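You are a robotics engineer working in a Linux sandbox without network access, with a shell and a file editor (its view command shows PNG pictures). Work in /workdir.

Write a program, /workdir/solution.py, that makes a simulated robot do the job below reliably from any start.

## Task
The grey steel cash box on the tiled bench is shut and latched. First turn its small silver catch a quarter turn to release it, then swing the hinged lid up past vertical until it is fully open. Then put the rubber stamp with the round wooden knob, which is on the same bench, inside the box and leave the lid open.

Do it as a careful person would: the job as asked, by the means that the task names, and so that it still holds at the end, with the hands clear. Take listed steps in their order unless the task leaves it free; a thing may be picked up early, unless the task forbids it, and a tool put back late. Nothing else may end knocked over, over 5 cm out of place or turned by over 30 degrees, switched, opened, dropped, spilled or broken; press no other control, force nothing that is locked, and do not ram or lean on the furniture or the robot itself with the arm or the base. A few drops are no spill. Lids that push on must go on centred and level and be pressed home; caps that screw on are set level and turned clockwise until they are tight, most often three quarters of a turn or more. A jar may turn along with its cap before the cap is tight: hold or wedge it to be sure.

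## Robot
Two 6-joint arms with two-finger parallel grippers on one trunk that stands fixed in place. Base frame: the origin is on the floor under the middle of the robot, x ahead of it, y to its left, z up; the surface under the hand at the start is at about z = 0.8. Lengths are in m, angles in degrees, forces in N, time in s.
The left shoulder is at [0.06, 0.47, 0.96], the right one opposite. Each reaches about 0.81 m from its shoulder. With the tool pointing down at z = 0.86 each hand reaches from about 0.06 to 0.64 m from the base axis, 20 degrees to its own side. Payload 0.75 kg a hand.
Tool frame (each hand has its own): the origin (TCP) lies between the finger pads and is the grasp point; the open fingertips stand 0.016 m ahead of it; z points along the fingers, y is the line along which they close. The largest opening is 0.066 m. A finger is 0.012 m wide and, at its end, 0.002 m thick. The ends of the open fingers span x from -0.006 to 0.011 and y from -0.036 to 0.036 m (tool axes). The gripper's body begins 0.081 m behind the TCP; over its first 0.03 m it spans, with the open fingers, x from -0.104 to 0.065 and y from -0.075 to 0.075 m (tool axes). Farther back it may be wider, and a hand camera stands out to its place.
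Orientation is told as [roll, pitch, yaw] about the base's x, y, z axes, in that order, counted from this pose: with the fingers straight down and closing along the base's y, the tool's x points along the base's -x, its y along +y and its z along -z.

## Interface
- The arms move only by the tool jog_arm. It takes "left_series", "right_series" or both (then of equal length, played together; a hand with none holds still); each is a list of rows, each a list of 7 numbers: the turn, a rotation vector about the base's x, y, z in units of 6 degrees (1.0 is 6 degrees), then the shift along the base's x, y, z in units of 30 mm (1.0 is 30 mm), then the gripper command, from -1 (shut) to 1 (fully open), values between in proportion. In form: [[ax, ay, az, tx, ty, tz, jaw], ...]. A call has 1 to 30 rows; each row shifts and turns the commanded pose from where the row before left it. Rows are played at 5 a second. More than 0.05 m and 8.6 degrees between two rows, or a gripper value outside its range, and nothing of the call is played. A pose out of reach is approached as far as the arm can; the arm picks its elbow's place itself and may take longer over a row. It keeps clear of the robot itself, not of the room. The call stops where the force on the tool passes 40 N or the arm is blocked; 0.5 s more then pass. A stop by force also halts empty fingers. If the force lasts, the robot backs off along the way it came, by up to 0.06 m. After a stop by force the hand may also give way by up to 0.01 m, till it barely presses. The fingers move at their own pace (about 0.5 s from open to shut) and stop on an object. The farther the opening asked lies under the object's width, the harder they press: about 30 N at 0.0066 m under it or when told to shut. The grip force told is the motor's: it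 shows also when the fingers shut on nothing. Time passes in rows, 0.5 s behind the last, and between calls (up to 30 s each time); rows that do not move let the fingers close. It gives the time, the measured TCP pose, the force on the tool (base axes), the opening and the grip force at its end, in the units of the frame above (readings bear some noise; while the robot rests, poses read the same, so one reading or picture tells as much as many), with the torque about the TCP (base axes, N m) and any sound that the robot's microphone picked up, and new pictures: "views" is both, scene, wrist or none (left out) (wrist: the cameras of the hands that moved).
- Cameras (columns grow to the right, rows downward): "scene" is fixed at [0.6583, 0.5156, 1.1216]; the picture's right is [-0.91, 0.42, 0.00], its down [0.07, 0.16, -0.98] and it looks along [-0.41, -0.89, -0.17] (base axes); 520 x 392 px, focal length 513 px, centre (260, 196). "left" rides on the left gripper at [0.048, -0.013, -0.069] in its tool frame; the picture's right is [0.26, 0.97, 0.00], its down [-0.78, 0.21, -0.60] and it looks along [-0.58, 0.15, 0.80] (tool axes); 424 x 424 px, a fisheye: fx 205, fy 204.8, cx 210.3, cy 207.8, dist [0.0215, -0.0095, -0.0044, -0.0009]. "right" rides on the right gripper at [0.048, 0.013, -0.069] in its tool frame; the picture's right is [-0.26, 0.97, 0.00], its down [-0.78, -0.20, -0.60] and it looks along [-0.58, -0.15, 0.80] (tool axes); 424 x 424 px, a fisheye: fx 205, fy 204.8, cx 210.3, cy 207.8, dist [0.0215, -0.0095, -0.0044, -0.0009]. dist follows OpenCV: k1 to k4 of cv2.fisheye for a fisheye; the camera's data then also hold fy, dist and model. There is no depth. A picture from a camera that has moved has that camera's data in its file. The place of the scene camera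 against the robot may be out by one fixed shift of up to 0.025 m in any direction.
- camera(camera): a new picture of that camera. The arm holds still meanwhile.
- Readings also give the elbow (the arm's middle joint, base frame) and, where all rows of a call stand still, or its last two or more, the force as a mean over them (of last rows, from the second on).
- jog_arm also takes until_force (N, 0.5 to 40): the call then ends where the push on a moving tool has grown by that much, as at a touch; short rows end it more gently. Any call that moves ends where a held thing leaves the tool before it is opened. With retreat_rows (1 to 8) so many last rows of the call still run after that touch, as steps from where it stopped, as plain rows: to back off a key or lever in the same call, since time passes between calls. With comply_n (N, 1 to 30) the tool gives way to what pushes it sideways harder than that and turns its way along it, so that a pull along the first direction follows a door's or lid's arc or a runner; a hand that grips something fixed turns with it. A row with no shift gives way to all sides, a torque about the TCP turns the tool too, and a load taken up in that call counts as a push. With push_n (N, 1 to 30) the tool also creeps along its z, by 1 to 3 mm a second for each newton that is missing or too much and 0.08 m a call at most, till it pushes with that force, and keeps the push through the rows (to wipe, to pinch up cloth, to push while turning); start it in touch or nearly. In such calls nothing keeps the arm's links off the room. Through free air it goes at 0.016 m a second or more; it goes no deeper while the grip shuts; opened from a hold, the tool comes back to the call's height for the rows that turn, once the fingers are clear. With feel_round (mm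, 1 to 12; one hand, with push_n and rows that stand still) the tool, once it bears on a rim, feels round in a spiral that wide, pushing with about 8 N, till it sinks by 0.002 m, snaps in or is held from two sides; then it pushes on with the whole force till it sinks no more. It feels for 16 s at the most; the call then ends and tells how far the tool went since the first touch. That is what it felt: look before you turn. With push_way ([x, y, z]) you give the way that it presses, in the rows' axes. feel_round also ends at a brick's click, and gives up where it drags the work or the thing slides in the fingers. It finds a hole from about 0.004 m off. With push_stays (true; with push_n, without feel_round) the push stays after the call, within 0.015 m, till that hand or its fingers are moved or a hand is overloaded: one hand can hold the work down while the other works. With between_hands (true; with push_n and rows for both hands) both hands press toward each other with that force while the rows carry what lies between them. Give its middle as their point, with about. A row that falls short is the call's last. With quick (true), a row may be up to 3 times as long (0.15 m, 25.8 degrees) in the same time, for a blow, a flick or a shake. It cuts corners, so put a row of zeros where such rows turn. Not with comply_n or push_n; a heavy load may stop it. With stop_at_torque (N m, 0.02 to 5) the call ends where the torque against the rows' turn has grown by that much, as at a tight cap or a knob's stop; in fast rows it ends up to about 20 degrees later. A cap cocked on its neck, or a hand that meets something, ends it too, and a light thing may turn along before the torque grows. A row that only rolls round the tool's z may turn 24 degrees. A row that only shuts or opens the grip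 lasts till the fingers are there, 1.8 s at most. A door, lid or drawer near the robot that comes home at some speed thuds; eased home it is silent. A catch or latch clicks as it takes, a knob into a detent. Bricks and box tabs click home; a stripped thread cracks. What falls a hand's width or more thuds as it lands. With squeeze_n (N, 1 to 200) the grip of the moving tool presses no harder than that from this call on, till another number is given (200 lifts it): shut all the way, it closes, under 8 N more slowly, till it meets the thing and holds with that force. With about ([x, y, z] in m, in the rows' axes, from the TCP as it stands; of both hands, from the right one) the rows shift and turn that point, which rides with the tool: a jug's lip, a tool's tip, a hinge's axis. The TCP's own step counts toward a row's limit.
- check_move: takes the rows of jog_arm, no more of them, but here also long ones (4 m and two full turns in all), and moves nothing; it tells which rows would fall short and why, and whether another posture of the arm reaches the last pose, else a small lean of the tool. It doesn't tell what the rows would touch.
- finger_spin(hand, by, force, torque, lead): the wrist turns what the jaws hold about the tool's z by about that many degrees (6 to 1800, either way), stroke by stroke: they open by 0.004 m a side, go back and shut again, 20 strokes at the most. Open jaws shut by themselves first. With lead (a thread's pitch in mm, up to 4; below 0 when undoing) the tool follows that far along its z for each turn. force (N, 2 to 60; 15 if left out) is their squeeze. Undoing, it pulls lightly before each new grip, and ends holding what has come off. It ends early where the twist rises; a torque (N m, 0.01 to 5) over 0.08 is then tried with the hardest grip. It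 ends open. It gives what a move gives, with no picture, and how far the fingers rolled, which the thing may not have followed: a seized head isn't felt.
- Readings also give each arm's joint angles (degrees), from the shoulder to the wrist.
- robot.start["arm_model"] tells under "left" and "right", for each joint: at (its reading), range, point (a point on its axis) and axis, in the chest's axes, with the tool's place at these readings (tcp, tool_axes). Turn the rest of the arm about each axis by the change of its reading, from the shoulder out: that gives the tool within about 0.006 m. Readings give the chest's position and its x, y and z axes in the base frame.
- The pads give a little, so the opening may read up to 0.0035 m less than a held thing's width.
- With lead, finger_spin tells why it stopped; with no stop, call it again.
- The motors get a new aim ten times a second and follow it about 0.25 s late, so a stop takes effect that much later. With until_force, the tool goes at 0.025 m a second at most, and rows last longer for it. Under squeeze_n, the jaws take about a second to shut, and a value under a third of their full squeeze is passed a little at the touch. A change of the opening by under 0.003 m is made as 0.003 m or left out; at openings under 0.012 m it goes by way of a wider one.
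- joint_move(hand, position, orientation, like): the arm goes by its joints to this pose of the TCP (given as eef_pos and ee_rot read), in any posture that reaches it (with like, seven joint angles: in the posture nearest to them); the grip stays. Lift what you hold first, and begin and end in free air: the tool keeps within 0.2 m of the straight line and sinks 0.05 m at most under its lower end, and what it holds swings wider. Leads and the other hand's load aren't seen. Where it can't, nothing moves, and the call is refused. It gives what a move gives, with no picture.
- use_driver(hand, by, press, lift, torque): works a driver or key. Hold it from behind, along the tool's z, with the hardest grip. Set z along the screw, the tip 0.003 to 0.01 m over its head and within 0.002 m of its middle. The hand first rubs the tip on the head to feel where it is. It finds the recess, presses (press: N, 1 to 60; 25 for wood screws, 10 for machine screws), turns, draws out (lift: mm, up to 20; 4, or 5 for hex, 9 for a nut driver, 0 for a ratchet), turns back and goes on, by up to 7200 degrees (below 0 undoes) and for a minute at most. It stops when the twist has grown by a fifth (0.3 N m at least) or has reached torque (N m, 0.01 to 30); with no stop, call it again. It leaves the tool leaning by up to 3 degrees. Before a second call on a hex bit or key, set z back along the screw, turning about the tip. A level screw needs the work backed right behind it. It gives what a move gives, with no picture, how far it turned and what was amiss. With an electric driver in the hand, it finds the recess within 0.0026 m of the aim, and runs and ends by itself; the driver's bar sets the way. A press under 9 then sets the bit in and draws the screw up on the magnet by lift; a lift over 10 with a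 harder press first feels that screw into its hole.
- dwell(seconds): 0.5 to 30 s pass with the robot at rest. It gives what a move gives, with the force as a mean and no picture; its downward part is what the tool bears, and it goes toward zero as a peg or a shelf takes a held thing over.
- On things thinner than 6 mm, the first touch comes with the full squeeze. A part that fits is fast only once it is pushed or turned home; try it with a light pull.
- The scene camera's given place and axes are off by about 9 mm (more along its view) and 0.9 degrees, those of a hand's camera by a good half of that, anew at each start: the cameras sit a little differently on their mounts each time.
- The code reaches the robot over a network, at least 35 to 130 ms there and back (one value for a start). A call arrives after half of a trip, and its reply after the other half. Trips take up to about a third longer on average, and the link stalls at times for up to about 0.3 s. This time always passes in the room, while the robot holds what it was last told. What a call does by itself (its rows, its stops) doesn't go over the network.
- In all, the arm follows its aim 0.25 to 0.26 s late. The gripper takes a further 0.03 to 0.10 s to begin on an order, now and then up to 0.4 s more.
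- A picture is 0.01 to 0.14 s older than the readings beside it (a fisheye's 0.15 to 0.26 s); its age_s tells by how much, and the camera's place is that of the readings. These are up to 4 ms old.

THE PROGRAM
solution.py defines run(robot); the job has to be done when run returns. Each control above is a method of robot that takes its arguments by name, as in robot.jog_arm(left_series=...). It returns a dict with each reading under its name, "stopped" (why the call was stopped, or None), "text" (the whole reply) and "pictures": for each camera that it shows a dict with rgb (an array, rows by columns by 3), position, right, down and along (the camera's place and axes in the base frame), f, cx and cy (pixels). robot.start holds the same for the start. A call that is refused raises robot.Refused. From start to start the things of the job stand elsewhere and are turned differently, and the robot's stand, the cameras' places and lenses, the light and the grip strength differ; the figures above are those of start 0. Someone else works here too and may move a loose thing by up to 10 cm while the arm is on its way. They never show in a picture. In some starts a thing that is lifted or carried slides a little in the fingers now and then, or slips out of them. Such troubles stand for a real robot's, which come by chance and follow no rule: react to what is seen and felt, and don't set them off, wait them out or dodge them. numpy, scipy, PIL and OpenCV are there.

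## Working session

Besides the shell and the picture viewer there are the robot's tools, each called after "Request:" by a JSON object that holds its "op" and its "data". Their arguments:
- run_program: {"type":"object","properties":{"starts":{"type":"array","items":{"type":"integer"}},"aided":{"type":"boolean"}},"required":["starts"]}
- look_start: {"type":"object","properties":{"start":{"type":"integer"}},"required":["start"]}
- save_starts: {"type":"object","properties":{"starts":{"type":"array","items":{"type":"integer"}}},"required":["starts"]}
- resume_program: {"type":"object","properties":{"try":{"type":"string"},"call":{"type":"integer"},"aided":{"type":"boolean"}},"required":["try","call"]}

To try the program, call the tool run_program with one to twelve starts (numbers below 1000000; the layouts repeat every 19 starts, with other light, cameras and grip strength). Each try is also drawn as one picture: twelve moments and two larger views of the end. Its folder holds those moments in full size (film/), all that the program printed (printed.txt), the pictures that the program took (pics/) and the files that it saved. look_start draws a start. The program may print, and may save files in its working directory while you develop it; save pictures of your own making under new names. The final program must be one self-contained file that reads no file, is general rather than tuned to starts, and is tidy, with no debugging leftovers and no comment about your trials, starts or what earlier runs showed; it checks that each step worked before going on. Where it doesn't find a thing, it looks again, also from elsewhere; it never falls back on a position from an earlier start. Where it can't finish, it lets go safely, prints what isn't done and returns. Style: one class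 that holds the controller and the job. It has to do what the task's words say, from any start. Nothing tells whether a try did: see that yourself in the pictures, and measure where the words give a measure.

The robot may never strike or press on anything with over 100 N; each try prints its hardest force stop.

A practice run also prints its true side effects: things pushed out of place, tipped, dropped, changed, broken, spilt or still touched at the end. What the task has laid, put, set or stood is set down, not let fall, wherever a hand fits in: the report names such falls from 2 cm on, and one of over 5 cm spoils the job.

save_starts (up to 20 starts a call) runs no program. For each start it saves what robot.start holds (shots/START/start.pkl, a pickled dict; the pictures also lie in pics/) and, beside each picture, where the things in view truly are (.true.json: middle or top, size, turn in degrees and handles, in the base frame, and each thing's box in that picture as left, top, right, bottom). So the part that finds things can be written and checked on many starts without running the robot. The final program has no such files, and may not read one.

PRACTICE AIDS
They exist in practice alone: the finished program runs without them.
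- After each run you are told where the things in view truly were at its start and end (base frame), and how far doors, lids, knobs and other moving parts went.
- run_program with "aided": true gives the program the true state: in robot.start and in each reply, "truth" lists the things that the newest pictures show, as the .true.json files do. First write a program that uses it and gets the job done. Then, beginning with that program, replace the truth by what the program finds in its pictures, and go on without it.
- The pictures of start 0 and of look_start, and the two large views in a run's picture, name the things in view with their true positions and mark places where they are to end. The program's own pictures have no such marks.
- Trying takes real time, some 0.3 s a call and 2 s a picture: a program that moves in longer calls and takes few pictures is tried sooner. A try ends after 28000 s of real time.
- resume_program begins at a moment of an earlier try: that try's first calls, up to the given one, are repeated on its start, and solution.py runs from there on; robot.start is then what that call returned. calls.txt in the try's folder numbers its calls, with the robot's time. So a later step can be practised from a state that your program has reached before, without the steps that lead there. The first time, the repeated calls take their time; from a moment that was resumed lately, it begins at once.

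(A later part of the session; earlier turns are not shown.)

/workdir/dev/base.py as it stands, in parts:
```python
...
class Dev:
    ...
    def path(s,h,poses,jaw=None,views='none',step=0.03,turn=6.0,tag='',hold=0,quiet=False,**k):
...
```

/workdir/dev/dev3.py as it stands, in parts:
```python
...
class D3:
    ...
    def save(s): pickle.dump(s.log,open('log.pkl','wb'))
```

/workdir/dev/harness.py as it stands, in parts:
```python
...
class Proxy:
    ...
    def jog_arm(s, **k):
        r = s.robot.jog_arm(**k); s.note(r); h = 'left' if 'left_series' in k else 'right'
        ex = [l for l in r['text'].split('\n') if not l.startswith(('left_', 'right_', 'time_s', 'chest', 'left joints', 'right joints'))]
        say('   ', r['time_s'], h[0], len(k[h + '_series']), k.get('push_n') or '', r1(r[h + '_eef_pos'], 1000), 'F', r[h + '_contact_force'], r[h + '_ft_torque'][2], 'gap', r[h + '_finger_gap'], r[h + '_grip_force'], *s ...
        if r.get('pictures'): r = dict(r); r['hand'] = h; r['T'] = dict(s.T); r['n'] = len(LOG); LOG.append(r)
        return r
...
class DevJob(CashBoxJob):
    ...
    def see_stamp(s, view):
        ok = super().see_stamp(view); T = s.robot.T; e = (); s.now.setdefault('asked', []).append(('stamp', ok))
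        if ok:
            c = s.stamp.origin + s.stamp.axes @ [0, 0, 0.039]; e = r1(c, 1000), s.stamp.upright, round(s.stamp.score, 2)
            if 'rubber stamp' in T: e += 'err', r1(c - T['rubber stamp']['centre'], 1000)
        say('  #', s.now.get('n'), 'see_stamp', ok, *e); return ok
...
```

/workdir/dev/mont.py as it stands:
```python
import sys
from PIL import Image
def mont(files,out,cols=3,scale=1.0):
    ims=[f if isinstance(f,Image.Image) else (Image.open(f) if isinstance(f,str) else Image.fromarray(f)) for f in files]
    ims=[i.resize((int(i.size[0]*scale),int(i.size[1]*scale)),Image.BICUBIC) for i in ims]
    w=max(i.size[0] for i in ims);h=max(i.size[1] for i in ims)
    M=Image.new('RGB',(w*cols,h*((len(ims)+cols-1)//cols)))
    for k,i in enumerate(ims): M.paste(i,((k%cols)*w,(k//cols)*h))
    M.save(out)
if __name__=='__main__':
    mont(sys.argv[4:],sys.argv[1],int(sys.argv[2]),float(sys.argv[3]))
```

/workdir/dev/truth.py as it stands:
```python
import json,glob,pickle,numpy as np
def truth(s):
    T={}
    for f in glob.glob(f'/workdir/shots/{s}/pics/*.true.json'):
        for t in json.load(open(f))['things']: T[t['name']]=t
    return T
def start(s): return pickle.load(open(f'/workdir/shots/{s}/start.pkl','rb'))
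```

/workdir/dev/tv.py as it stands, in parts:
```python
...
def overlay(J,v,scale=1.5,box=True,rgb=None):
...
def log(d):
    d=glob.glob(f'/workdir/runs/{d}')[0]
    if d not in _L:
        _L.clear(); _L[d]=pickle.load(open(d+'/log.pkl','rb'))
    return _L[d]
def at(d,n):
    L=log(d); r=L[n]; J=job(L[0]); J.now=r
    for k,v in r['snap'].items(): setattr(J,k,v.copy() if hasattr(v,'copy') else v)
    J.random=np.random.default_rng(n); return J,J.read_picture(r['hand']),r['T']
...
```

View /workdir/runs/015_start13/film.png

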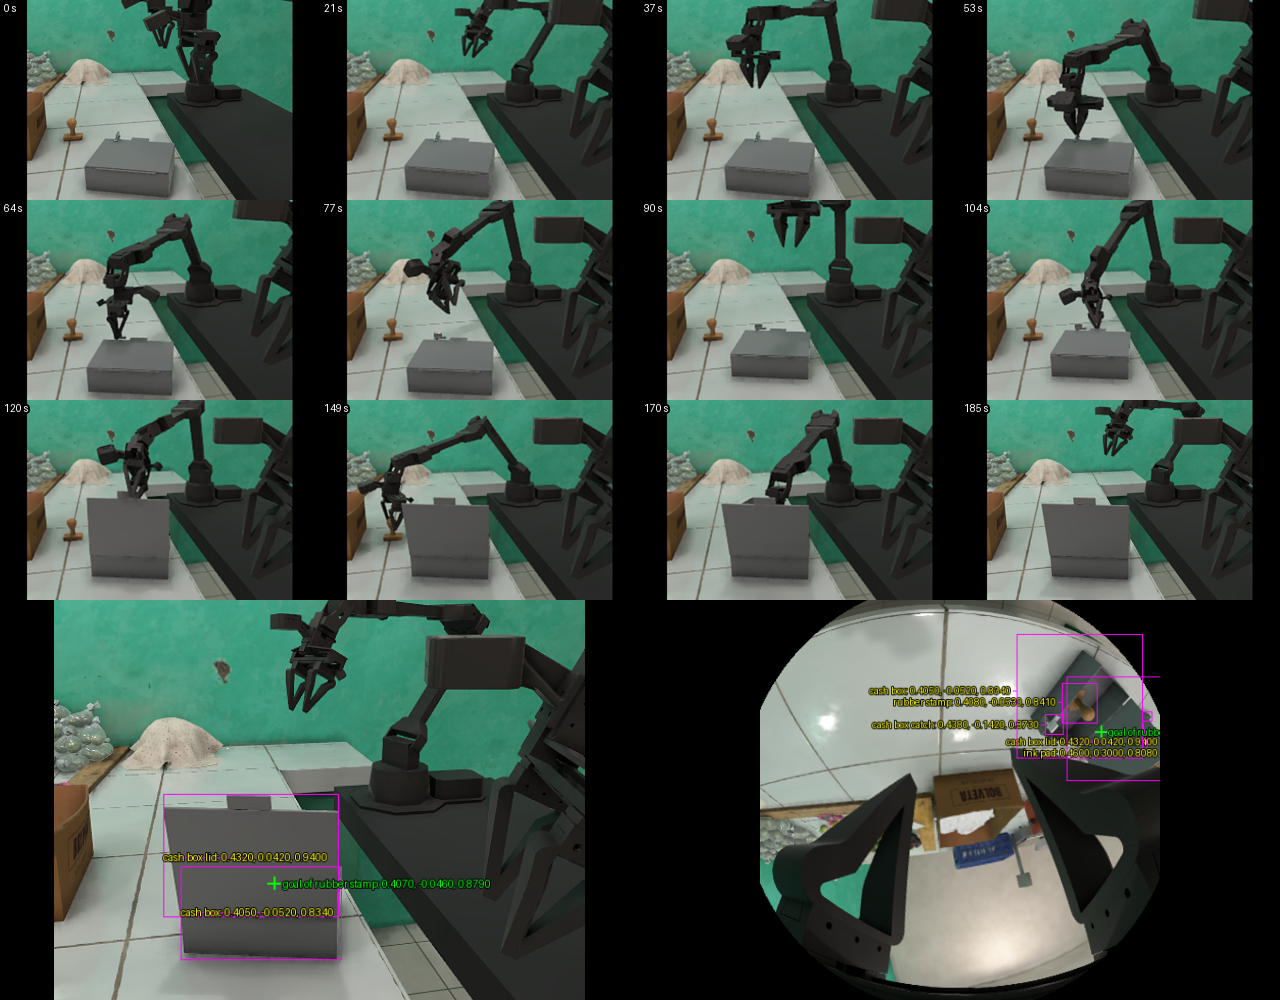

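```bash
cd /workdir && sed -n 62,80p runs/015_start13/out.txt | cut -c1-170; echo; awk '/^open_lid/{n++} n==1' runs/015_start16/out.txt | cut -c1-170 | head -24; ls runs/015_start13 runs/015_start13/film runs/015_start13/pics; cat dev/v.py
```

```text
   settle [0.5, 0.1, 0.1] [-0.0, -0.1, -0.0]
find_box right
    90.3 r 19  [354.3, -111.9, 1133.2] F [0.9, -0.8, -7.4] 0.04 gap 0.036 0.1 c/l [90.0, -0.0] [0.405, -0.053, 0.834] -106.0 0 st [0.589, -0.242, 0.839] 0  
    91.7 r 4  [351.4, -116.2, 1121.6] F [13.1, 14.5, 9.6] 0.07 gap 0.036 0.1 c/l [90.0, -0.0] [0.405, -0.053, 0.834] -106.0 0 st [0.589, -0.242, 0.839] 0  
    92.4 r 1  [351.3, -116.2, 1121.6] F [11.3, 13.6, 8.5] 0.09 gap 0.036 0.0 c/l [90.0, -0.0] [0.405, -0.053, 0.834] -106.0 0 st [0.589, -0.242, 0.839] 0  
  # 10 see_box True lid 0 [0.87, 0.88, 147] [400.5, -41.6] -103 err [-6.2, 5.4] 3.6 arm [-2.5, 1.1, 2.9] [3.6, 1.6, 2.6] 0.0
open_lid
plan_lid
 -> {'hand': 'right', 'flip': 1, 'first': [35, -10], 'last': [45, 10], 'slide': 0} 0.9
    98.6 r 23  [384.9, -168.2, 893.0] F [2.1, 1.6, 5.8] 0.23 gap 0.036 0.1 c/l [90.0, -0.0] [0.405, -0.053, 0.834] -106.0 0 st [0.589, -0.242, 0.839] 0  
    99.6 r 2  [389.9, -165.4, 898.5] F [-11.0, -4.0, 3.0] -0.28 gap 0.036 0.0 c/l [90.0, -0.0] [0.405, -0.053, 0.834] -106.0 0 st [0.589, -0.242, 0.839] 0  
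   settle [-0.3, -0.4, 1.6] [-0.0, 0.1, 0.5]
    100.3 r 1  [390.2, -165.3, 898.7] F [-11.4, -4.2, 2.5] -0.24 gap 0.036 0.0 c/l [90.0, -0.0] [0.405, -0.053, 0.834] -106.0 0 st [0.589, -0.242, 0.839] 0  
  # 11 see_box True lid 0 [0.9, 0.9, 112] [398.4, -40.5] -103 err [-8.3, 6.5] 2.8 arm [2.1, -1.0, 2.1] [0.6, 0.4, -1.5] 0.0
    101.4 r 2  [381.6, -161.3, 896.1] F [1.7, 3.3, 5.3] -0.17 gap 0.036 0.1 c/l [90.0, -0.0] [0.405, -0.053, 0.834] -106.0 0 st [0.589, -0.242, 0.839] 0  
   settle [-0.1, 0.3, -1.6] [0.2, 0.1, -0.4]
    102.1 r 1  [381.5, -161.3, 895.9] F [1.6, 1.2, 4.2] -0.13 gap 0.036 0.1 c/l [90.0, -0.0] [0.405, -0.053, 0.834] -106.0 0 st [0.589, -0.242, 0.839] 0  
  # 12 see_box True lid 0 [0.92, 0.93, 125] [398.9, -40.5] -104 err [-7.8, 6.5] 2.4 arm [2.0, -1.0, 1.9] [0.3, 0.4, -1.8] 0.0
    103.4 r 3  [382.1, -142.3, 881.9] F [-10.0, -6.3, 3.6] 0.3 gap 0.036 0.2 c/l [90.0, -0.0] [0.405, -0.053, 0.834] -106.0 0 st [0.589, -0.242, 0.839] 0  

open_lid
plan_lid
 -> {'hand': 'left', 'flip': 1, 'first': [35, 10], 'last': [55, 10], 'slide': 0} 0.8
    78.7 r 30  [366.0, -301.8, 1090.2] F [10.9, 8.5, 7.5] 0.03 gap 0.0516 0.0 c/l [90.0, -0.0] [0.412, 0.096, 0.834] -135.0 0 st [0.48, -0.122, 0.839] 0  
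    81.5 r 11  [305.4, -378.4, 1075.1] F [9.2, 5.2, 7.1] 0.05 gap 0.0516 0.1 c/l [90.0, -0.0] [0.412, 0.096, 0.834] -135.0 0 st [0.48, -0.122, 0.839] 0  
    82.9 r 4  [306.1, -382.1, 1060.7] F [9.7, 5.8, 7.0] -0.07 gap 0.0516 0.1 c/l [90.0, -0.0] [0.412, 0.096, 0.834] -135.0 0 st [0.48, -0.122, 0.839] 0  
    89.6 l 30  [394.1, 159.3, 987.9] F [-9.3, 16.2, -6.5] -0.24 gap 0.036 0.0 c/l [90.0, -0.0] [0.412, 0.096, 0.834] -135.0 0 st [0.48, -0.122, 0.839] 0  
    93.6 l 17  [331.0, 20.7, 894.1] F [-4.0, 29.0, 6.5] -0.35 gap 0.0351 0.1 c/l [90.0, -0.0] [0.437, 0.017, 0.834] -136.0 0 st [0.48, -0.122, 0.839] 0  
    94.7 l 2  [320.7, 13.1, 897.1] F [6.3, -29.1, -4.1] 0.24 gap 0.036 0.1 c/l [90.0, -0.0] [0.437, 0.017, 0.834] -136.0 0 st [0.48, -0.122, 0.839] 0  
    95.7 l 2  [325.2, 19.1, 901.9] F [4.6, -17.3, -5.1] -0.31 gap 0.036 0.0 c/l [90.0, -0.0] [0.437, 0.017, 0.834] -136.0 0 st [0.48, -0.122, 0.839] 0  
   settle [0.0, 1.3, -0.7] [0.2, -0.1, 0.3]
    96.5 l 1  [325.3, 19.2, 902.2] F [4.5, -17.7, -6.3] -0.28 gap 0.036 0.1 c/l [90.0, -0.0] [0.437, 0.017, 0.834] -136.0 0 st [0.48, -0.122, 0.839] 0  
  # 9 see_box True lid 0 [0.89, 0.89, 104] [439.2, 12.8] -137 err [-1.5, -8.0] -1.3 arm [-0.7, 1.7, -1.5] [0.5, 0.8, -0.3] 0.0
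    98.4 l 2  [325.3, 19.2, 902.8] F [4.0, -17.2, -5.9] -0.29 gap 0.036 0.1 c/l [90.0, -0.0] [0.437, 0.017, 0.834] -136.0 0 st [0.48, -0.122, 0.839] 0  
   settle [0.0, 0.0, 0.6] [0.0, -0.0, 0.1]
find_box left
    102.8 l 19  [392.8, 77.4, 1132.2] F [-0.9, -0.3, -6.2] 0.07 gap 0.036 0.2 c/l [90.0, -0.0] [0.437, 0.017, 0.834] -136.0 0 st [0.48, -0.122, 0.839] 0  
    104.2 l 4  [391.4, 84.5, 1125.0] F [16.8, -19.2, 13.6] -0.01 gap 0.036 0.1 c/l [90.0, -0.0] [0.437, 0.017, 0.834] -136.0 0 st [0.48, -0.122, 0.839] 0  
    105.0 l 1  [391.4, 84.7, 1125.0] F [12.1, -16.3, 9.8] 0.0 gap 0.036 0.1 c/l [90.0, -0.0] [0.437, 0.017, 0.834] -136.0 0 st [0.48, -0.122, 0.839] 0  
  # 10 see_box True lid 0 [0.9, 0.9, 137] [439.8, 12.5] -138 err [-0.9, -8.3] -1.5 arm [-1.2, 1.2, -2.8] [-1.1, 1.2, -2.4] 0.0
runs/015_start13:
calls.txt
film
film.png
log.pkl
out.txt
pics
printed.txt
solution.py

runs/015_start13/film:
00_0s.png
01_21s.png
02_37s.png
03_53s.png
04_64s.png
05_77s.png
06_90s.png
07_104s.png
08_120s.png
09_149s.png
10_170s.png
11_185s.png

runs/015_start13/pics:
000_left.json
000_left.png
000_right.json
000_right.png
000_scene.json
000_scene.png
002_left.json
002_left.png
004_right.json
004_right.png
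009_right.json
009_right.png
013_left.json
013_left.png
022_right.json
022_right.png
024_right.json
024_right.png
026_right.json
026_right.png
040_right.json
040_right.png
050_right.json
050_right.png
055_right.json
055_right.png
059_right.json
059_right.png
061_right.json
061_right.png
063_right.json
063_right.png
072_right.json
072_right.png
074_right.json
074_right.png
077_right.json
077_right.png
079_right.json
079_right.png
084_right.json
084_right.png
089_right.json
089_right.png
091_right.json
091_right.png
093_right.json
093_right.png
106_right.json
106_right.png
116_right.json
116_right.png
from tv import *
ims=[]; sc=float(sys.argv[1])
for a in sys.argv[2:]:
    d,n=a.split(':'); J,v,T=at(d,int(n)); f=truefit(J,v,T); print(a,round(f.share,2),f.count,(f.x[3:6]*1000).round(1),np.degrees(f.x[6:]).round(1),(J.mount[v.hand][0][:3]*1000).round(1),np.degrees(J.mount[v.hand][0][3:]).round(1)); ims.append(show(J,v,f.x,['body','tab']+['lid']*bool(J.lid),scale=sc,crop=min(520,int(424*sc))))
mont(ims,'/workdir/pics/a.png',3,1)
```

```bash
cd /workdir && python - <<'E'
from PIL import Image
a=[Image.open('runs/015_start13/pics/050_right.png'),Image.open('runs/015_start13/film/05_77s.png'),Image.open('runs/015_start13/film/06_90s.png')]
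a[0]=a[0].resize((636,636))
W=Image.new('RGB',(636+520,784)); W.paste(a[0],(0,0)); W.paste(a[1].resize((520,392)),(636,0)); W.paste(a[2].resize((520,392)),(636,392)); W.save('pics/a.png')
E
cat dev/tv.py; cat runs/015_start13/printed.txt; sed -n 44,52p runs/015_start13/calls.txt | cut -c1-200
```

```text
import sys,glob,pickle,time,types; sys.path.insert(0,'/workdir/dev')
import numpy as np, cv2
from mont import mont
from base import boxframe,things
from truth import truth,start
src=''.join(open(f).read() for f in sorted(glob.glob('/workdir/src/[a-y]_*.py')))
S=types.ModuleType('S'); exec(compile(src,'/workdir/solution.py','exec'),S.__dict__)
def job(r): return S.CashBoxJob(types.SimpleNamespace(start=r))
def overlay(J,v,scale=1.5,box=True,rgb=None):
    im=cv2.resize((np.clip(v.colour*200,0,255)).astype(np.uint8),None,fx=scale,fy=scale,interpolation=cv2.INTER_CUBIC)
    def pts(uv,c):
        for u in (uv+.5)*scale-.5: cv2.circle(im,tuple(np.round(u*16).astype(int).clip(-1e5,1e5).astype(int).tolist()),12,c,-1,cv2.LINE_AA,4)
    if box and J.box_known:
        x=J.state[np.r_[0:3,S.SLOT[v.hand]]]; parts=S.box_blocks(J.lid,J.catch)
        pts(S.project(v.lens,J.box_edges(v,x,parts,[n for n in parts if n!='bracket'])(x)[0]),(255,0,0))
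    if J.stamp is not None:
        for hl in S.STAMP_HULLS: cv2.polylines(im,[cv2.convexHull(((J.pixels_of(v,J.stamp.origin+hl@J.stamp.axes.T)+.5)*scale).astype(np.int32))],True,(0,0,255),1)
    m=cv2.resize(v.hidden_from_box.astype(np.uint8),im.shape[1::-1],interpolation=cv2.INTER_NEAREST); cv2.drawContours(im,cv2.findContours(m,cv2.RETR_LIST,cv2.CHAIN_APPROX_NONE)[0],-1,(0,255,0),1)
    return im
_L={}
def log(d):
    d=glob.glob(f'/workdir/runs/{d}')[0]
    if d not in _L:
        _L.clear(); _L[d]=pickle.load(open(d+'/log.pkl','rb'))
    return _L[d]
def at(d,n):
    L=log(d); r=L[n]; J=job(L[0]); J.now=r
    for k,v in r['snap'].items(): setattr(J,k,v.copy() if hasattr(v,'copy') else v)
    J.random=np.random.default_rng(n); return J,J.read_picture(r['hand']),r['T']
def truefit(J,v,T):
    o,B,yaw=boxframe(T); J.lid=T['cash box lid']['now']; J.catch=T['cash box catch']['now']
    if abs(J.lid)<1: J.lid=0
    e=J.state[S.SLOT[v.hand]]; sl=S.SLOT[v.hand]
    xs=[np.r_[o[:2],np.radians(yaw),e]]+[np.r_[o[:2],np.radians(yaw),e]+np.r_[0,0,0,J.random.normal(0,S.POSE_SPREAD)*.7] for _ in range(5)]
    if J.box_known and np.linalg.norm(J.state[:2]-o[:2])<0.025: xs.append(J.state[np.r_[0:3,sl]])
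    return max([J.fit_box(v,x,r) for x in xs for r in ((14,10,7,4),(5,))],key=lambda f:f.score)
def show(J,v,x,names=None,scale=2.0,crop=None,plain=False):
    im=cv2.resize((np.clip(v.colour*200,0,255)).astype(np.uint8),None,fx=scale,fy=scale,interpolation=cv2.INTER_CUBIC)
    parts=S.box_blocks(J.lid,J.catch); names=names or [n for n in parts if n!='bracket']
    P,D=J.box_edges(v,x,parts,names)(x); uv=S.project(v.lens,P); m=S.match_edges(v,v.hidden_from_box,P,D,3); hit=m.weight*np.exp(-(m.miss/1.5)**4)
    if not plain:
        for u,h,sn in zip((uv+.5)*scale-.5,hit,m.seen): cv2.circle(im,tuple(np.round(u*16).clip(-1e5,1e5).astype(int).tolist()),14,(0,0,255) if not sn else (0,255,0) if h>.5 else (255,0,0),-1,cv2.LINE_AA,4)
    if crop:
        c=((np.median(uv,0)+.5)*scale).astype(int); im=cv2.getRectSubPix(im,(crop,crop),tuple(map(float,c)))
    return im
44 99.6 s jog_arm
45 100.3 s jog_arm
46 101.4 s jog_arm
47 102.1 s jog_arm
48 103.4 s jog_arm
49 104.1 s jog_arm
50 105.4 s jog_arm
51 106.3 s jog_arm
52 107.3 s jog_arm
```

View /workdir/pics/a.png

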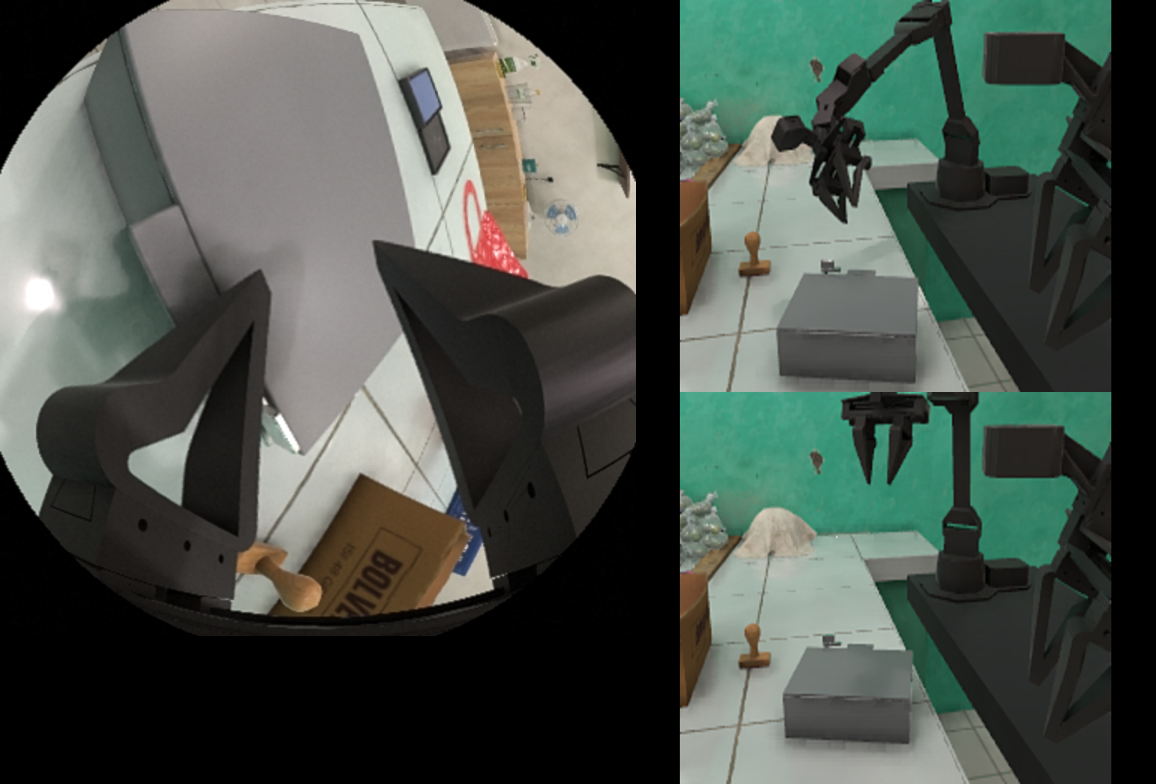

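```bash
cd /workdir && sed -n 28,40p runs/015_start13/calls.txt; cat > solution.py <<'E'
def run(robot):
    print([(t['name'], t.get('centre')) for t in robot.start.get('truth', []) if t['name'] == 'cash box'], robot.start['right_eef_pos'])
E
```

```text
28 63.8 s jog_arm
29 65.6 s jog_arm
30 67.1 s jog_arm
31 67.8 s jog_arm
32 70.2 s jog_arm
33 76.8 s jog_arm
34 80.1 s jog_arm
35 81.5 s jog_arm
36 82.4 s jog_arm
37 83.3 s jog_arm
38 84.1 s jog_arm
39 86.0 s jog_arm
40 90.3 s jog_arm
```

Request:
{"op": "resume_program", "data": {"try": "015_start13", "call": 34, "aided": true}}

```text
start 13: the program ran to its end; ended at 80 s after 0 calls; force stops 0; side effects: cash box was pushed out of place; picture: runs/016_start13/film.png
truly, at the start (base frame, m): cash box catch middle [0.449, -0.075, 0.873], turned to -0.0 degrees (shut 0.0, open 90.0); cash box lid middle [0.415, 0.017, 0.865], turned to -0.0 degrees (shut 0.0, open 100.0); rubber stamp middle [0.589, -0.242, 0.839], turned -1.0 degrees; cash box middle [0.414, 0.013, 0.834], turned -110.0 degrees; ink pad middle [0.46, 0.3, 0.808], turned -90.0 degrees
truly, at the end (base frame, m): cash box catch middle [0.438, -0.142, 0.873], turned to 90.0 degrees (shut 0.0, open 90.0); cash box lid middle [0.406, -0.049, 0.865], turned to -0.0 degrees (shut 0.0, open 100.0); rubber stamp middle [0.589, -0.242, 0.839], turned -1.0 degrees; cash box middle [0.405, -0.053, 0.834], turned -106.0 degrees; ink pad middle [0.46, 0.3, 0.808], turned -90.0 degrees
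truly, parts that move: cash box catch turns from 0 (shut) to 90 (open) degrees: -0 at the start, -0 to 90 on the way, 90 at the end; cash box lid turns from 0 (shut) to 100 (open) degrees: -0 at the start, -0 to -0 on the way, -0 at the end
[('cash box', [0.405, -0.053, 0.834])] [0.3932, -0.1054, 0.8992]
```

```bash
cd /workdir && cat > solution.py <<'E'
import numpy as np
def run(robot):
    def show(r): print(r['time_s'], [(t.get('centre'), t.get('yaw')) for t in r.get('truth', []) if t['name'] == 'cash box'], r['right_eef_pos'])
    show(robot.start)
    for k in range(6):
        show(robot.jog_arm(right_series=[[0,0,0,-0.07,-0.2,-0.3,0.09]]))
    for k in range(3):
        show(robot.jog_arm(right_series=[[0,0,0,0,0,0,0.09]]))
E
```

```text
(no output)
```

Request:
{"op": "resume_program", "data": {"try": "015_start13", "call": 33, "aided": true}}

```text
start 13: the program ran to its end; ended at 83 s after 9 calls; force stops 0; side effects: none; picture: runs/017_start13/film.png
truly, at the start (base frame, m): cash box catch middle [0.449, -0.075, 0.873], turned to -0.0 degrees (shut 0.0, open 90.0); cash box lid middle [0.415, 0.017, 0.865], turned to -0.0 degrees (shut 0.0, open 100.0); rubber stamp middle [0.589, -0.242, 0.839], turned -1.0 degrees; cash box middle [0.414, 0.013, 0.834], turned -110.0 degrees; ink pad middle [0.46, 0.3, 0.808], turned -90.0 degrees
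truly, at the end (base frame, m): cash box catch middle [0.445, -0.078, 0.873], turned to 90.0 degrees (shut 0.0, open 90.0); cash box lid middle [0.413, 0.016, 0.865], turned to -0.0 degrees (shut 0.0, open 100.0); rubber stamp middle [0.589, -0.242, 0.839], turned -1.0 degrees; cash box middle [0.412, 0.012, 0.834], turned -106.0 degrees; ink pad middle [0.46, 0.3, 0.808], turned -90.0 degrees
truly, parts that move: cash box catch turns from 0 (shut) to 90 (open) degrees: -0 at the start, -0 to 90 on the way, 90 at the end; cash box lid turns from 0 (shut) to 100 (open) degrees: -0 at the start, -0 to -0 on the way, -0 at the end
76.8 [([0.412, 0.012, 0.834], -106.0)] [0.4087, -0.0616, 0.9652]
77.5 [([0.412, 0.012, 0.834], -106.0)] [0.4064, -0.0681, 0.9591]
78.3 [([0.412, 0.012, 0.834], -106.0)] [0.4043, -0.0751, 0.9499]
79.0 [([0.412, 0.012, 0.834], -106.0)] [0.4025, -0.0803, 0.9426]
79.8 [([0.412, 0.012, 0.834], -106.0)] [0.3997, -0.0869, 0.9335]
80.5 [([0.412, 0.012, 0.834], -106.0)] [0.3988, -0.092, 0.9283]
81.2 [([0.412, 0.012, 0.834], -106.0)] [0.3955, -0.0991, 0.92]
82.0 [([0.412, 0.012, 0.834], -106.0)] [0.3953, -0.0993, 0.9196]
82.7 [([0.412, 0.012, 0.834], -106.0)] [0.3952, -0.0994, 0.9196]
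83.4 [([0.412, 0.012, 0.834], -106.0)] [0.3952, -0.0995, 0.9196]
```

```bash
cd /workdir && cat > solution.py <<'E'
import numpy as np
def run(robot):
    def show(r): print(r['time_s'], [(t.get('centre'), t.get('yaw')) for t in r.get('truth', []) if t['name'] == 'cash box'], r['right_eef_pos'], r['right_ee_rot'], r['right_finger_gap'])
    show(robot.start)
    show(robot.jog_arm(right_series=[[0,0,0,-0.07,-0.2,-0.3,0.09]]*6))
    for k in range(5):
        show(robot.jog_arm(right_series=[[0,0,0,-0.02,-0.05,-0.15,0.09]]))
    for k in range(3):
        show(robot.jog_arm(right_series=[[0,0,0,0,0,0,0.09]]))
E
python - <<'E'
import sys; sys.path.insert(0,'/workdir/dev')
from tv import *
L=log('015_start13'); r=L[9]; print(r['right_eef_pos'], r['right_ee_rot'], r['right_joint angles']); print(r['T'])
E
```

```text
[0.3979, -0.1061, 0.8993] [52.4, 5.1, -6.7] [31.9, 21.1, 0.0, 110.2, 76.3, 42.3, -16.7]
{'cash box catch': {'name': 'cash box catch', 'centre': [0.438, -0.142, 0.873], 'moves': 'turns', 'axis': [0.0, 0.0, 1.0], 'pivot': [0.445, -0.145, 0.869], 'now': 90.0, 'shut_open': [0.0, 90.0]}, 'cash box lid': {'name': 'cash box lid', 'centre': [0.406, -0.049, 0.865], 'moves': 'turns', 'axis': [-0.96, 0.27, 0.0], 'pivot': [0.428, 0.027, 0.863], 'now': -0.0, 'shut_open': [0.0, 100.0]}, 'rubber stamp': {'name': 'rubber stamp', 'centre': [0.589, -0.242, 0.839], 'size': [0.062, 0.032, 0.078], 'yaw': -1.0, 'tilt': 0, 'foot_top_z': [0.8, 0.878], 'handles': [[0.589, -0.242, 0.861]]}, 'cash box': {'name': 'cash box', 'centre': [0.405, -0.053, 0.834], 'size': [0.169, 0.2, 0.067], 'yaw': -106.0, 'tilt': 0, 'foot_top_z': [0.8, 0.867]}, 'ink pad': {'name': 'ink pad', 'centre': [0.46, 0.3, 0.808], 'size': [0.11, 0.144, 0.016], 'yaw': -90.0, 'tilt': 0, 'foot_top_z': [0.8, 0.816]}, 'clear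 bag': {'name': 'clear bag', 'centre': [0.858, -0.211, 0.854], 'corners': [[1.001, -0.232, 0.854], [0.972, -0.127, 0.838], [0.713, -0.19, 0.856], [0.742, -0.298, 0.857]], 'top_z': 0.86, 'own_corners': [[0.713, -0.19, 0.856], [0.742, -0.298, 0.857], [1.001, -0.232, 0.854], [0.972, -0.127, 0.838]], 'lies_open': 0.99}}
```

Request:
{"op": "resume_program", "data": {"try": "015_start13", "call": 33, "aided": true}}

```text
start 13: the program ran to its end; ended at 84 s after 9 calls; force stops 0; side effects: none; picture: runs/018_start13/film.png
truly, at the start (base frame, m): cash box catch middle [0.449, -0.075, 0.873], turned to -0.0 degrees (shut 0.0, open 90.0); cash box lid middle [0.415, 0.017, 0.865], turned to -0.0 degrees (shut 0.0, open 100.0); rubber stamp middle [0.589, -0.242, 0.839], turned -1.0 degrees; cash box middle [0.414, 0.013, 0.834], turned -110.0 degrees; ink pad middle [0.46, 0.3, 0.808], turned -90.0 degrees
truly, at the end (base frame, m): cash box catch middle [0.439, -0.142, 0.873], turned to 90.0 degrees (shut 0.0, open 90.0); cash box lid middle [0.406, -0.048, 0.865], turned to -0.0 degrees (shut 0.0, open 100.0); rubber stamp middle [0.589, -0.242, 0.839], turned -1.0 degrees; cash box middle [0.405, -0.052, 0.834], turned -105.0 degrees; ink pad middle [0.46, 0.3, 0.808], turned -90.0 degrees
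truly, parts that move: cash box catch turns from 0 (shut) to 90 (open) degrees: -0 at the start, -0 to 90 on the way, 90 at the end; cash box lid turns from 0 (shut) to 100 (open) degrees: -0 at the start, -0 to -0 on the way, -0 at the end
76.8 [([0.412, 0.012, 0.834], -106.0)] [0.4087, -0.0616, 0.9652] [52.7, -17.9, 21.5] 0.036
78.5 [([0.412, 0.012, 0.834], -106.0)] [0.3944, -0.0982, 0.9187] [53.1, -18.0, 21.1] 0.036
79.3 [([0.412, 0.012, 0.834], -106.0)] [0.3943, -0.1002, 0.9168] [53.2, -18.4, 21.1] 0.036
80.0 [([0.412, 0.012, 0.834], -106.0)] [0.3937, -0.1018, 0.9148] [53.3, -18.6, 21.1] 0.036
80.8 [([0.412, 0.01, 0.834], -106.0)] [0.3935, -0.103, 0.9135] [53.4, -19.1, 21.0] 0.036
81.5 [([0.405, -0.052, 0.834], -105.0)] [0.394, -0.1038, 0.9128] [53.4, -19.5, 21.0] 0.036
82.2 [([0.405, -0.052, 0.834], -105.0)] [0.393, -0.1058, 0.9106] [53.5, -19.6, 21.0] 0.036
83.0 [([0.405, -0.052, 0.834], -105.0)] [0.393, -0.1059, 0.9104] [53.5, -19.6, 21.0] 0.036
83.7 [([0.405, -0.052, 0.834], -105.0)] [0.3929, -0.106, 0.9101] [53.5, -19.6, 21.0] 0.036
84.4 [([0.405, -0.052, 0.834], -105.0)] [0.3929, -0.106, 0.9098] [53.4, -19.6, 21.0] 0.036
```

```bash
cd /workdir && for s in 015_start10 015_start17 014_start4; do echo == $s; awk '/^plan_pick/{n++} n>=1' runs/$s/out.txt | grep -v "^    [0-9]" | cut -c1-170 | head -30; done
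```

```text
== 015_start10
plan_pick
 -> {'hand': 'right', 'kind': ('right', 30, 1, True)} 0.8
pick_stamp
   settle [-1.9, 1.0, 0.9] [-0.1, 0.2, -0.1]
  # 17 see_stamp True [659.4, -291.6, 839.0] True 0.65 err [315.4, -125.6, 0.0]
   settle [0.2, -0.9, -2.7] [-0.3, 0.2, 0.0]
  # 18 see_stamp True [664.4, -150.4, 839.0] True 0.61 err [320.4, 15.6, 0.0]
   settle [0.1, 0.2, 0.1] [0.0, 0.0, 0.0]
find_stamp right
  # 19 see_stamp True [657.4, -182.8, 839.0] True 0.71 err [313.4, -16.8, 0.0]
plan_pick
 -> {'hand': 'right', 'kind': ('right', 40, 1, True)} 0.8
pick_stamp
   settle [-0.0, -0.7, -0.5] [-0.7, 0.1, -0.5]
  # 20 see_stamp True [667.3, -107.8, 839.0] True 0.54 err [323.3, 58.2, 0.0]
   settle [0.2, 0.1, 0.0] [0.0, 0.0, 0.0]
find_stamp right
  # 21 see_stamp True [652.0, -297.9, 839.0] True 0.68 err [308.0, -131.9, 0.0]
plan_pick
 -> {'hand': 'right', 'kind': ('right', 30, 1, True)} 1.0
pick_stamp
   settle [-0.9, -1.8, -0.5] [-0.2, 0.2, -0.2]
  # 22 see_stamp True [661.2, -137.8, 839.0] True 0.62 err [317.2, 28.2, 0.0]
   settle [0.2, 0.0, 0.1] [0.0, 0.0, 0.0]
find_stamp right
  # 23 see_stamp True [656.4, -190.1, 839.0] True 0.71 err [312.4, -24.1, 0.0]
plan_pick
 -> {'hand': 'right', 'kind': ('right', 30, 1, True)} 0.8
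pick_stamp
   settle [1.9, 1.3, 5.1] [0.4, -0.7, -0.1]
== 015_start17
plan_pick
 -> {'hand': 'right', 'kind': ('right', 40, 1, True)} 1.3
pick_stamp
   settle [-1.0, 0.4, 0.2] [0.1, -0.3, 0.0]
  # 17 see_stamp True [498.1, -226.6, 839.0] True 0.85 err [4.1, 6.4, 0.0]
   settle [0.1, 1.5, -0.2] [0.2, 0.0, 0.0]
  # 18 see_stamp True [497.9, -227.7, 839.0] True 0.85 err [3.9, 5.3, 0.0]
   settle [0.8, 0.6, -1.0] [-0.1, -0.3, -0.0]
  # 19 see_stamp True [565.7, -262.6, 816.7] False 0.69 err [71.7, -29.6, -22.3]
   settle [0.2, 1.0, 2.2] [0.2, 0.1, 0.2]
find_stamp right
  # 20 see_stamp True [499.6, -234.6, 839.0] True 0.79 err [5.6, -1.6, 0.0]
plan_pick
 -> {'hand': 'right', 'kind': ('right', 40, 1, True)} 1.3
pick_stamp
   settle [-0.2, -0.4, -1.5] [-0.1, 0.4, 0.1]
  # 21 see_stamp True [500.8, -228.5, 839.0] True 0.85 err [6.8, 4.5, 0.0]
   settle [-0.7, -0.2, -0.9] [0.1, 0.1, -0.6]
  # 22 see_stamp True [499.9, -229.1, 839.0] True 0.84 err [5.9, 3.9, 0.0]
   settle [0.4, -1.6, 0.8] [0.1, -0.1, -0.1]
  # 23 see_stamp True [534.1, -257.6, 823.6] False 0.65 err [40.1, -24.6, -15.4]
   settle [2.4, 2.5, 2.7] [-0.2, -0.1, 0.3]
find_stamp right
  # 24 see_stamp True [498.1, -235.0, 839.0] True 0.77 err [4.1, -2.0, 0.0]
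plan_pick
 -> {'hand': 'right', 'kind': ('right', 40, 1, True)} 1.4
pick_stamp
   settle [0.3, 0.9, 1.4] [0.3, 0.1, 0.2]
  # 25 see_stamp True [499.0, -227.4, 839.0] True 0.85 err [5.0, 5.6, 0.0]
   settle [-0.8, 0.1, -2.6] [-0.1, 0.0, -0.8]
== 014_start4
plan_pick
 -> {'hand': 'right', 'kind': ('right', 30, 1, True)} 1.5
pick_stamp
   settle [0.7, 0.7, 1.3] [0.1, -0.2, -0.0]
  # 17 see_stamp True [405.2, -266.4, 839.0] True 0.73 err [0.2, -11.4, 0.0]
   settle [0.3, 0.0, 0.5] [0.0, 0.0, 0.0]
find_stamp right
  # 18 see_stamp True [405.6, -241.6, 839.0] True 0.72 err [0.6, 13.4, 0.0]
plan_pick
 -> {'hand': 'right', 'kind': ('right', 30, 1, True)} 1.5
pick_stamp
   settle [-0.2, -1.5, -1.7] [-0.6, 0.6, -0.3]
  # 19 see_stamp True [404.2, -267.0, 839.0] True 0.74 err [-0.8, -12.0, 0.0]
   settle [-1.9, -2.2, -4.0] [-0.5, 0.7, -0.2]
  # 20 see_stamp True [406.1, -267.1, 839.0] True 0.71 err [1.1, -12.1, 0.0]
   settle [1.3, -0.9, 1.6] [0.0, -0.5, 0.2]
  # 21 see_stamp True [408.4, -267.6, 839.0] True 0.74 err [3.4, -12.6, 0.0]
   settle [0.7, 0.1, 1.0] [0.1, 0.0, 0.3]
carry_stamp right
   settle [0.3, 1.7, -1.6] [-0.3, -0.2, -0.2]
  # 22 see_box True lid 100 [0.84, 0.85, 116] [441.5, 73.6] -100 err [8.9, -7.7] -0.1 arm [1.5, 0.8, 0.5] [-2.7, -4.6, 0.8] 0.0
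   settle [-0.2, 0.3, 1.1] [0.1, -0.2, 0.2]
  # 23 see_box True lid 100 [0.86, 0.86, 117] [441.6, 73.5] -100 err [9.1, -7.8] -0.1 arm [1.3, 0.9, 0.3] [-2.9, -4.5, 0.9] 0.0
set_down right
   settle [-2.7, -2.2, 1.6] [-0.0, 0.2, -0.0]
   settle [0.9, 2.2, 7.1] [0.6, -0.6, 0.1]
   settle [0.1, -0.6, 0.9] [-0.2, 0.0, -0.1]
check_lid
  # 24 measure lid 100 0.86 true 100.0
  # 24 see_box True lid 100 [0.8, 0.81, 178] [442.2, 73.0] -101 err [9.5, -6.7] -0.2 arm [1.8, 0.8, 0.8] [-1.7, -5.2, -0.9] 0.0
```

```bash
cd /workdir && grep see_stamp runs/015_start10/out.txt | head -3; cat > dev/vs.py <<'E'
from tv import *
ims=[]; sc=float(sys.argv[1])
for a in sys.argv[2:]:
    d,n=a.split(':'); J,v,T=at(d,int(n)); ok=J.see_stamp(v); print(a,ok,J.stamp and (J.stamp.origin.round(3),J.stamp.upright),T['rubber stamp']['centre'])
    im=overlay(J,v,sc,box=False); m=cv2.resize(v.wood.astype(np.uint8),im.shape[1::-1],interpolation=cv2.INTER_NEAREST); cv2.drawContours(im,cv2.findContours(m,cv2.RETR_LIST,cv2.CHAIN_APPROX_NONE)[0],-1,(255,0,255),1); ims.append(im)
mont(ims,'/workdir/pics/a.png',3,1)
E
python dev/vs.py 1.2 015_start10:3 015_start10:17 015_start10:19 015_start17:18 015_start17:19 014_start4:17
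```

```text
  # 3 see_stamp True [658.6, -323.1, 839.0] True 0.75 err [314.6, -157.1, 0.0]
  # 17 see_stamp True [659.4, -291.6, 839.0] True 0.65 err [315.4, -125.6, 0.0]
  # 18 see_stamp True [664.4, -150.4, 839.0] True 0.61 err [320.4, 15.6, 0.0]
015_start10:3 True (array([ 0.659, -0.323,  0.8  ]), True) [0.344, -0.166, 0.839]
015_start10:17 True (array([ 0.659, -0.292,  0.8  ]), True) [0.344, -0.166, 0.839]
015_start10:19 True (array([ 0.657, -0.183,  0.8  ]), True) [0.344, -0.166, 0.839]
015_start17:18 True (array([ 0.498, -0.228,  0.8  ]), True) [0.494, -0.233, 0.839]
015_start17:19 True (array([ 0.6  , -0.282,  0.817]), False) [0.494, -0.233, 0.839]
014_start4:17 True (array([ 0.405, -0.266,  0.8  ]), True) [0.405, -0.255, 0.839]
```

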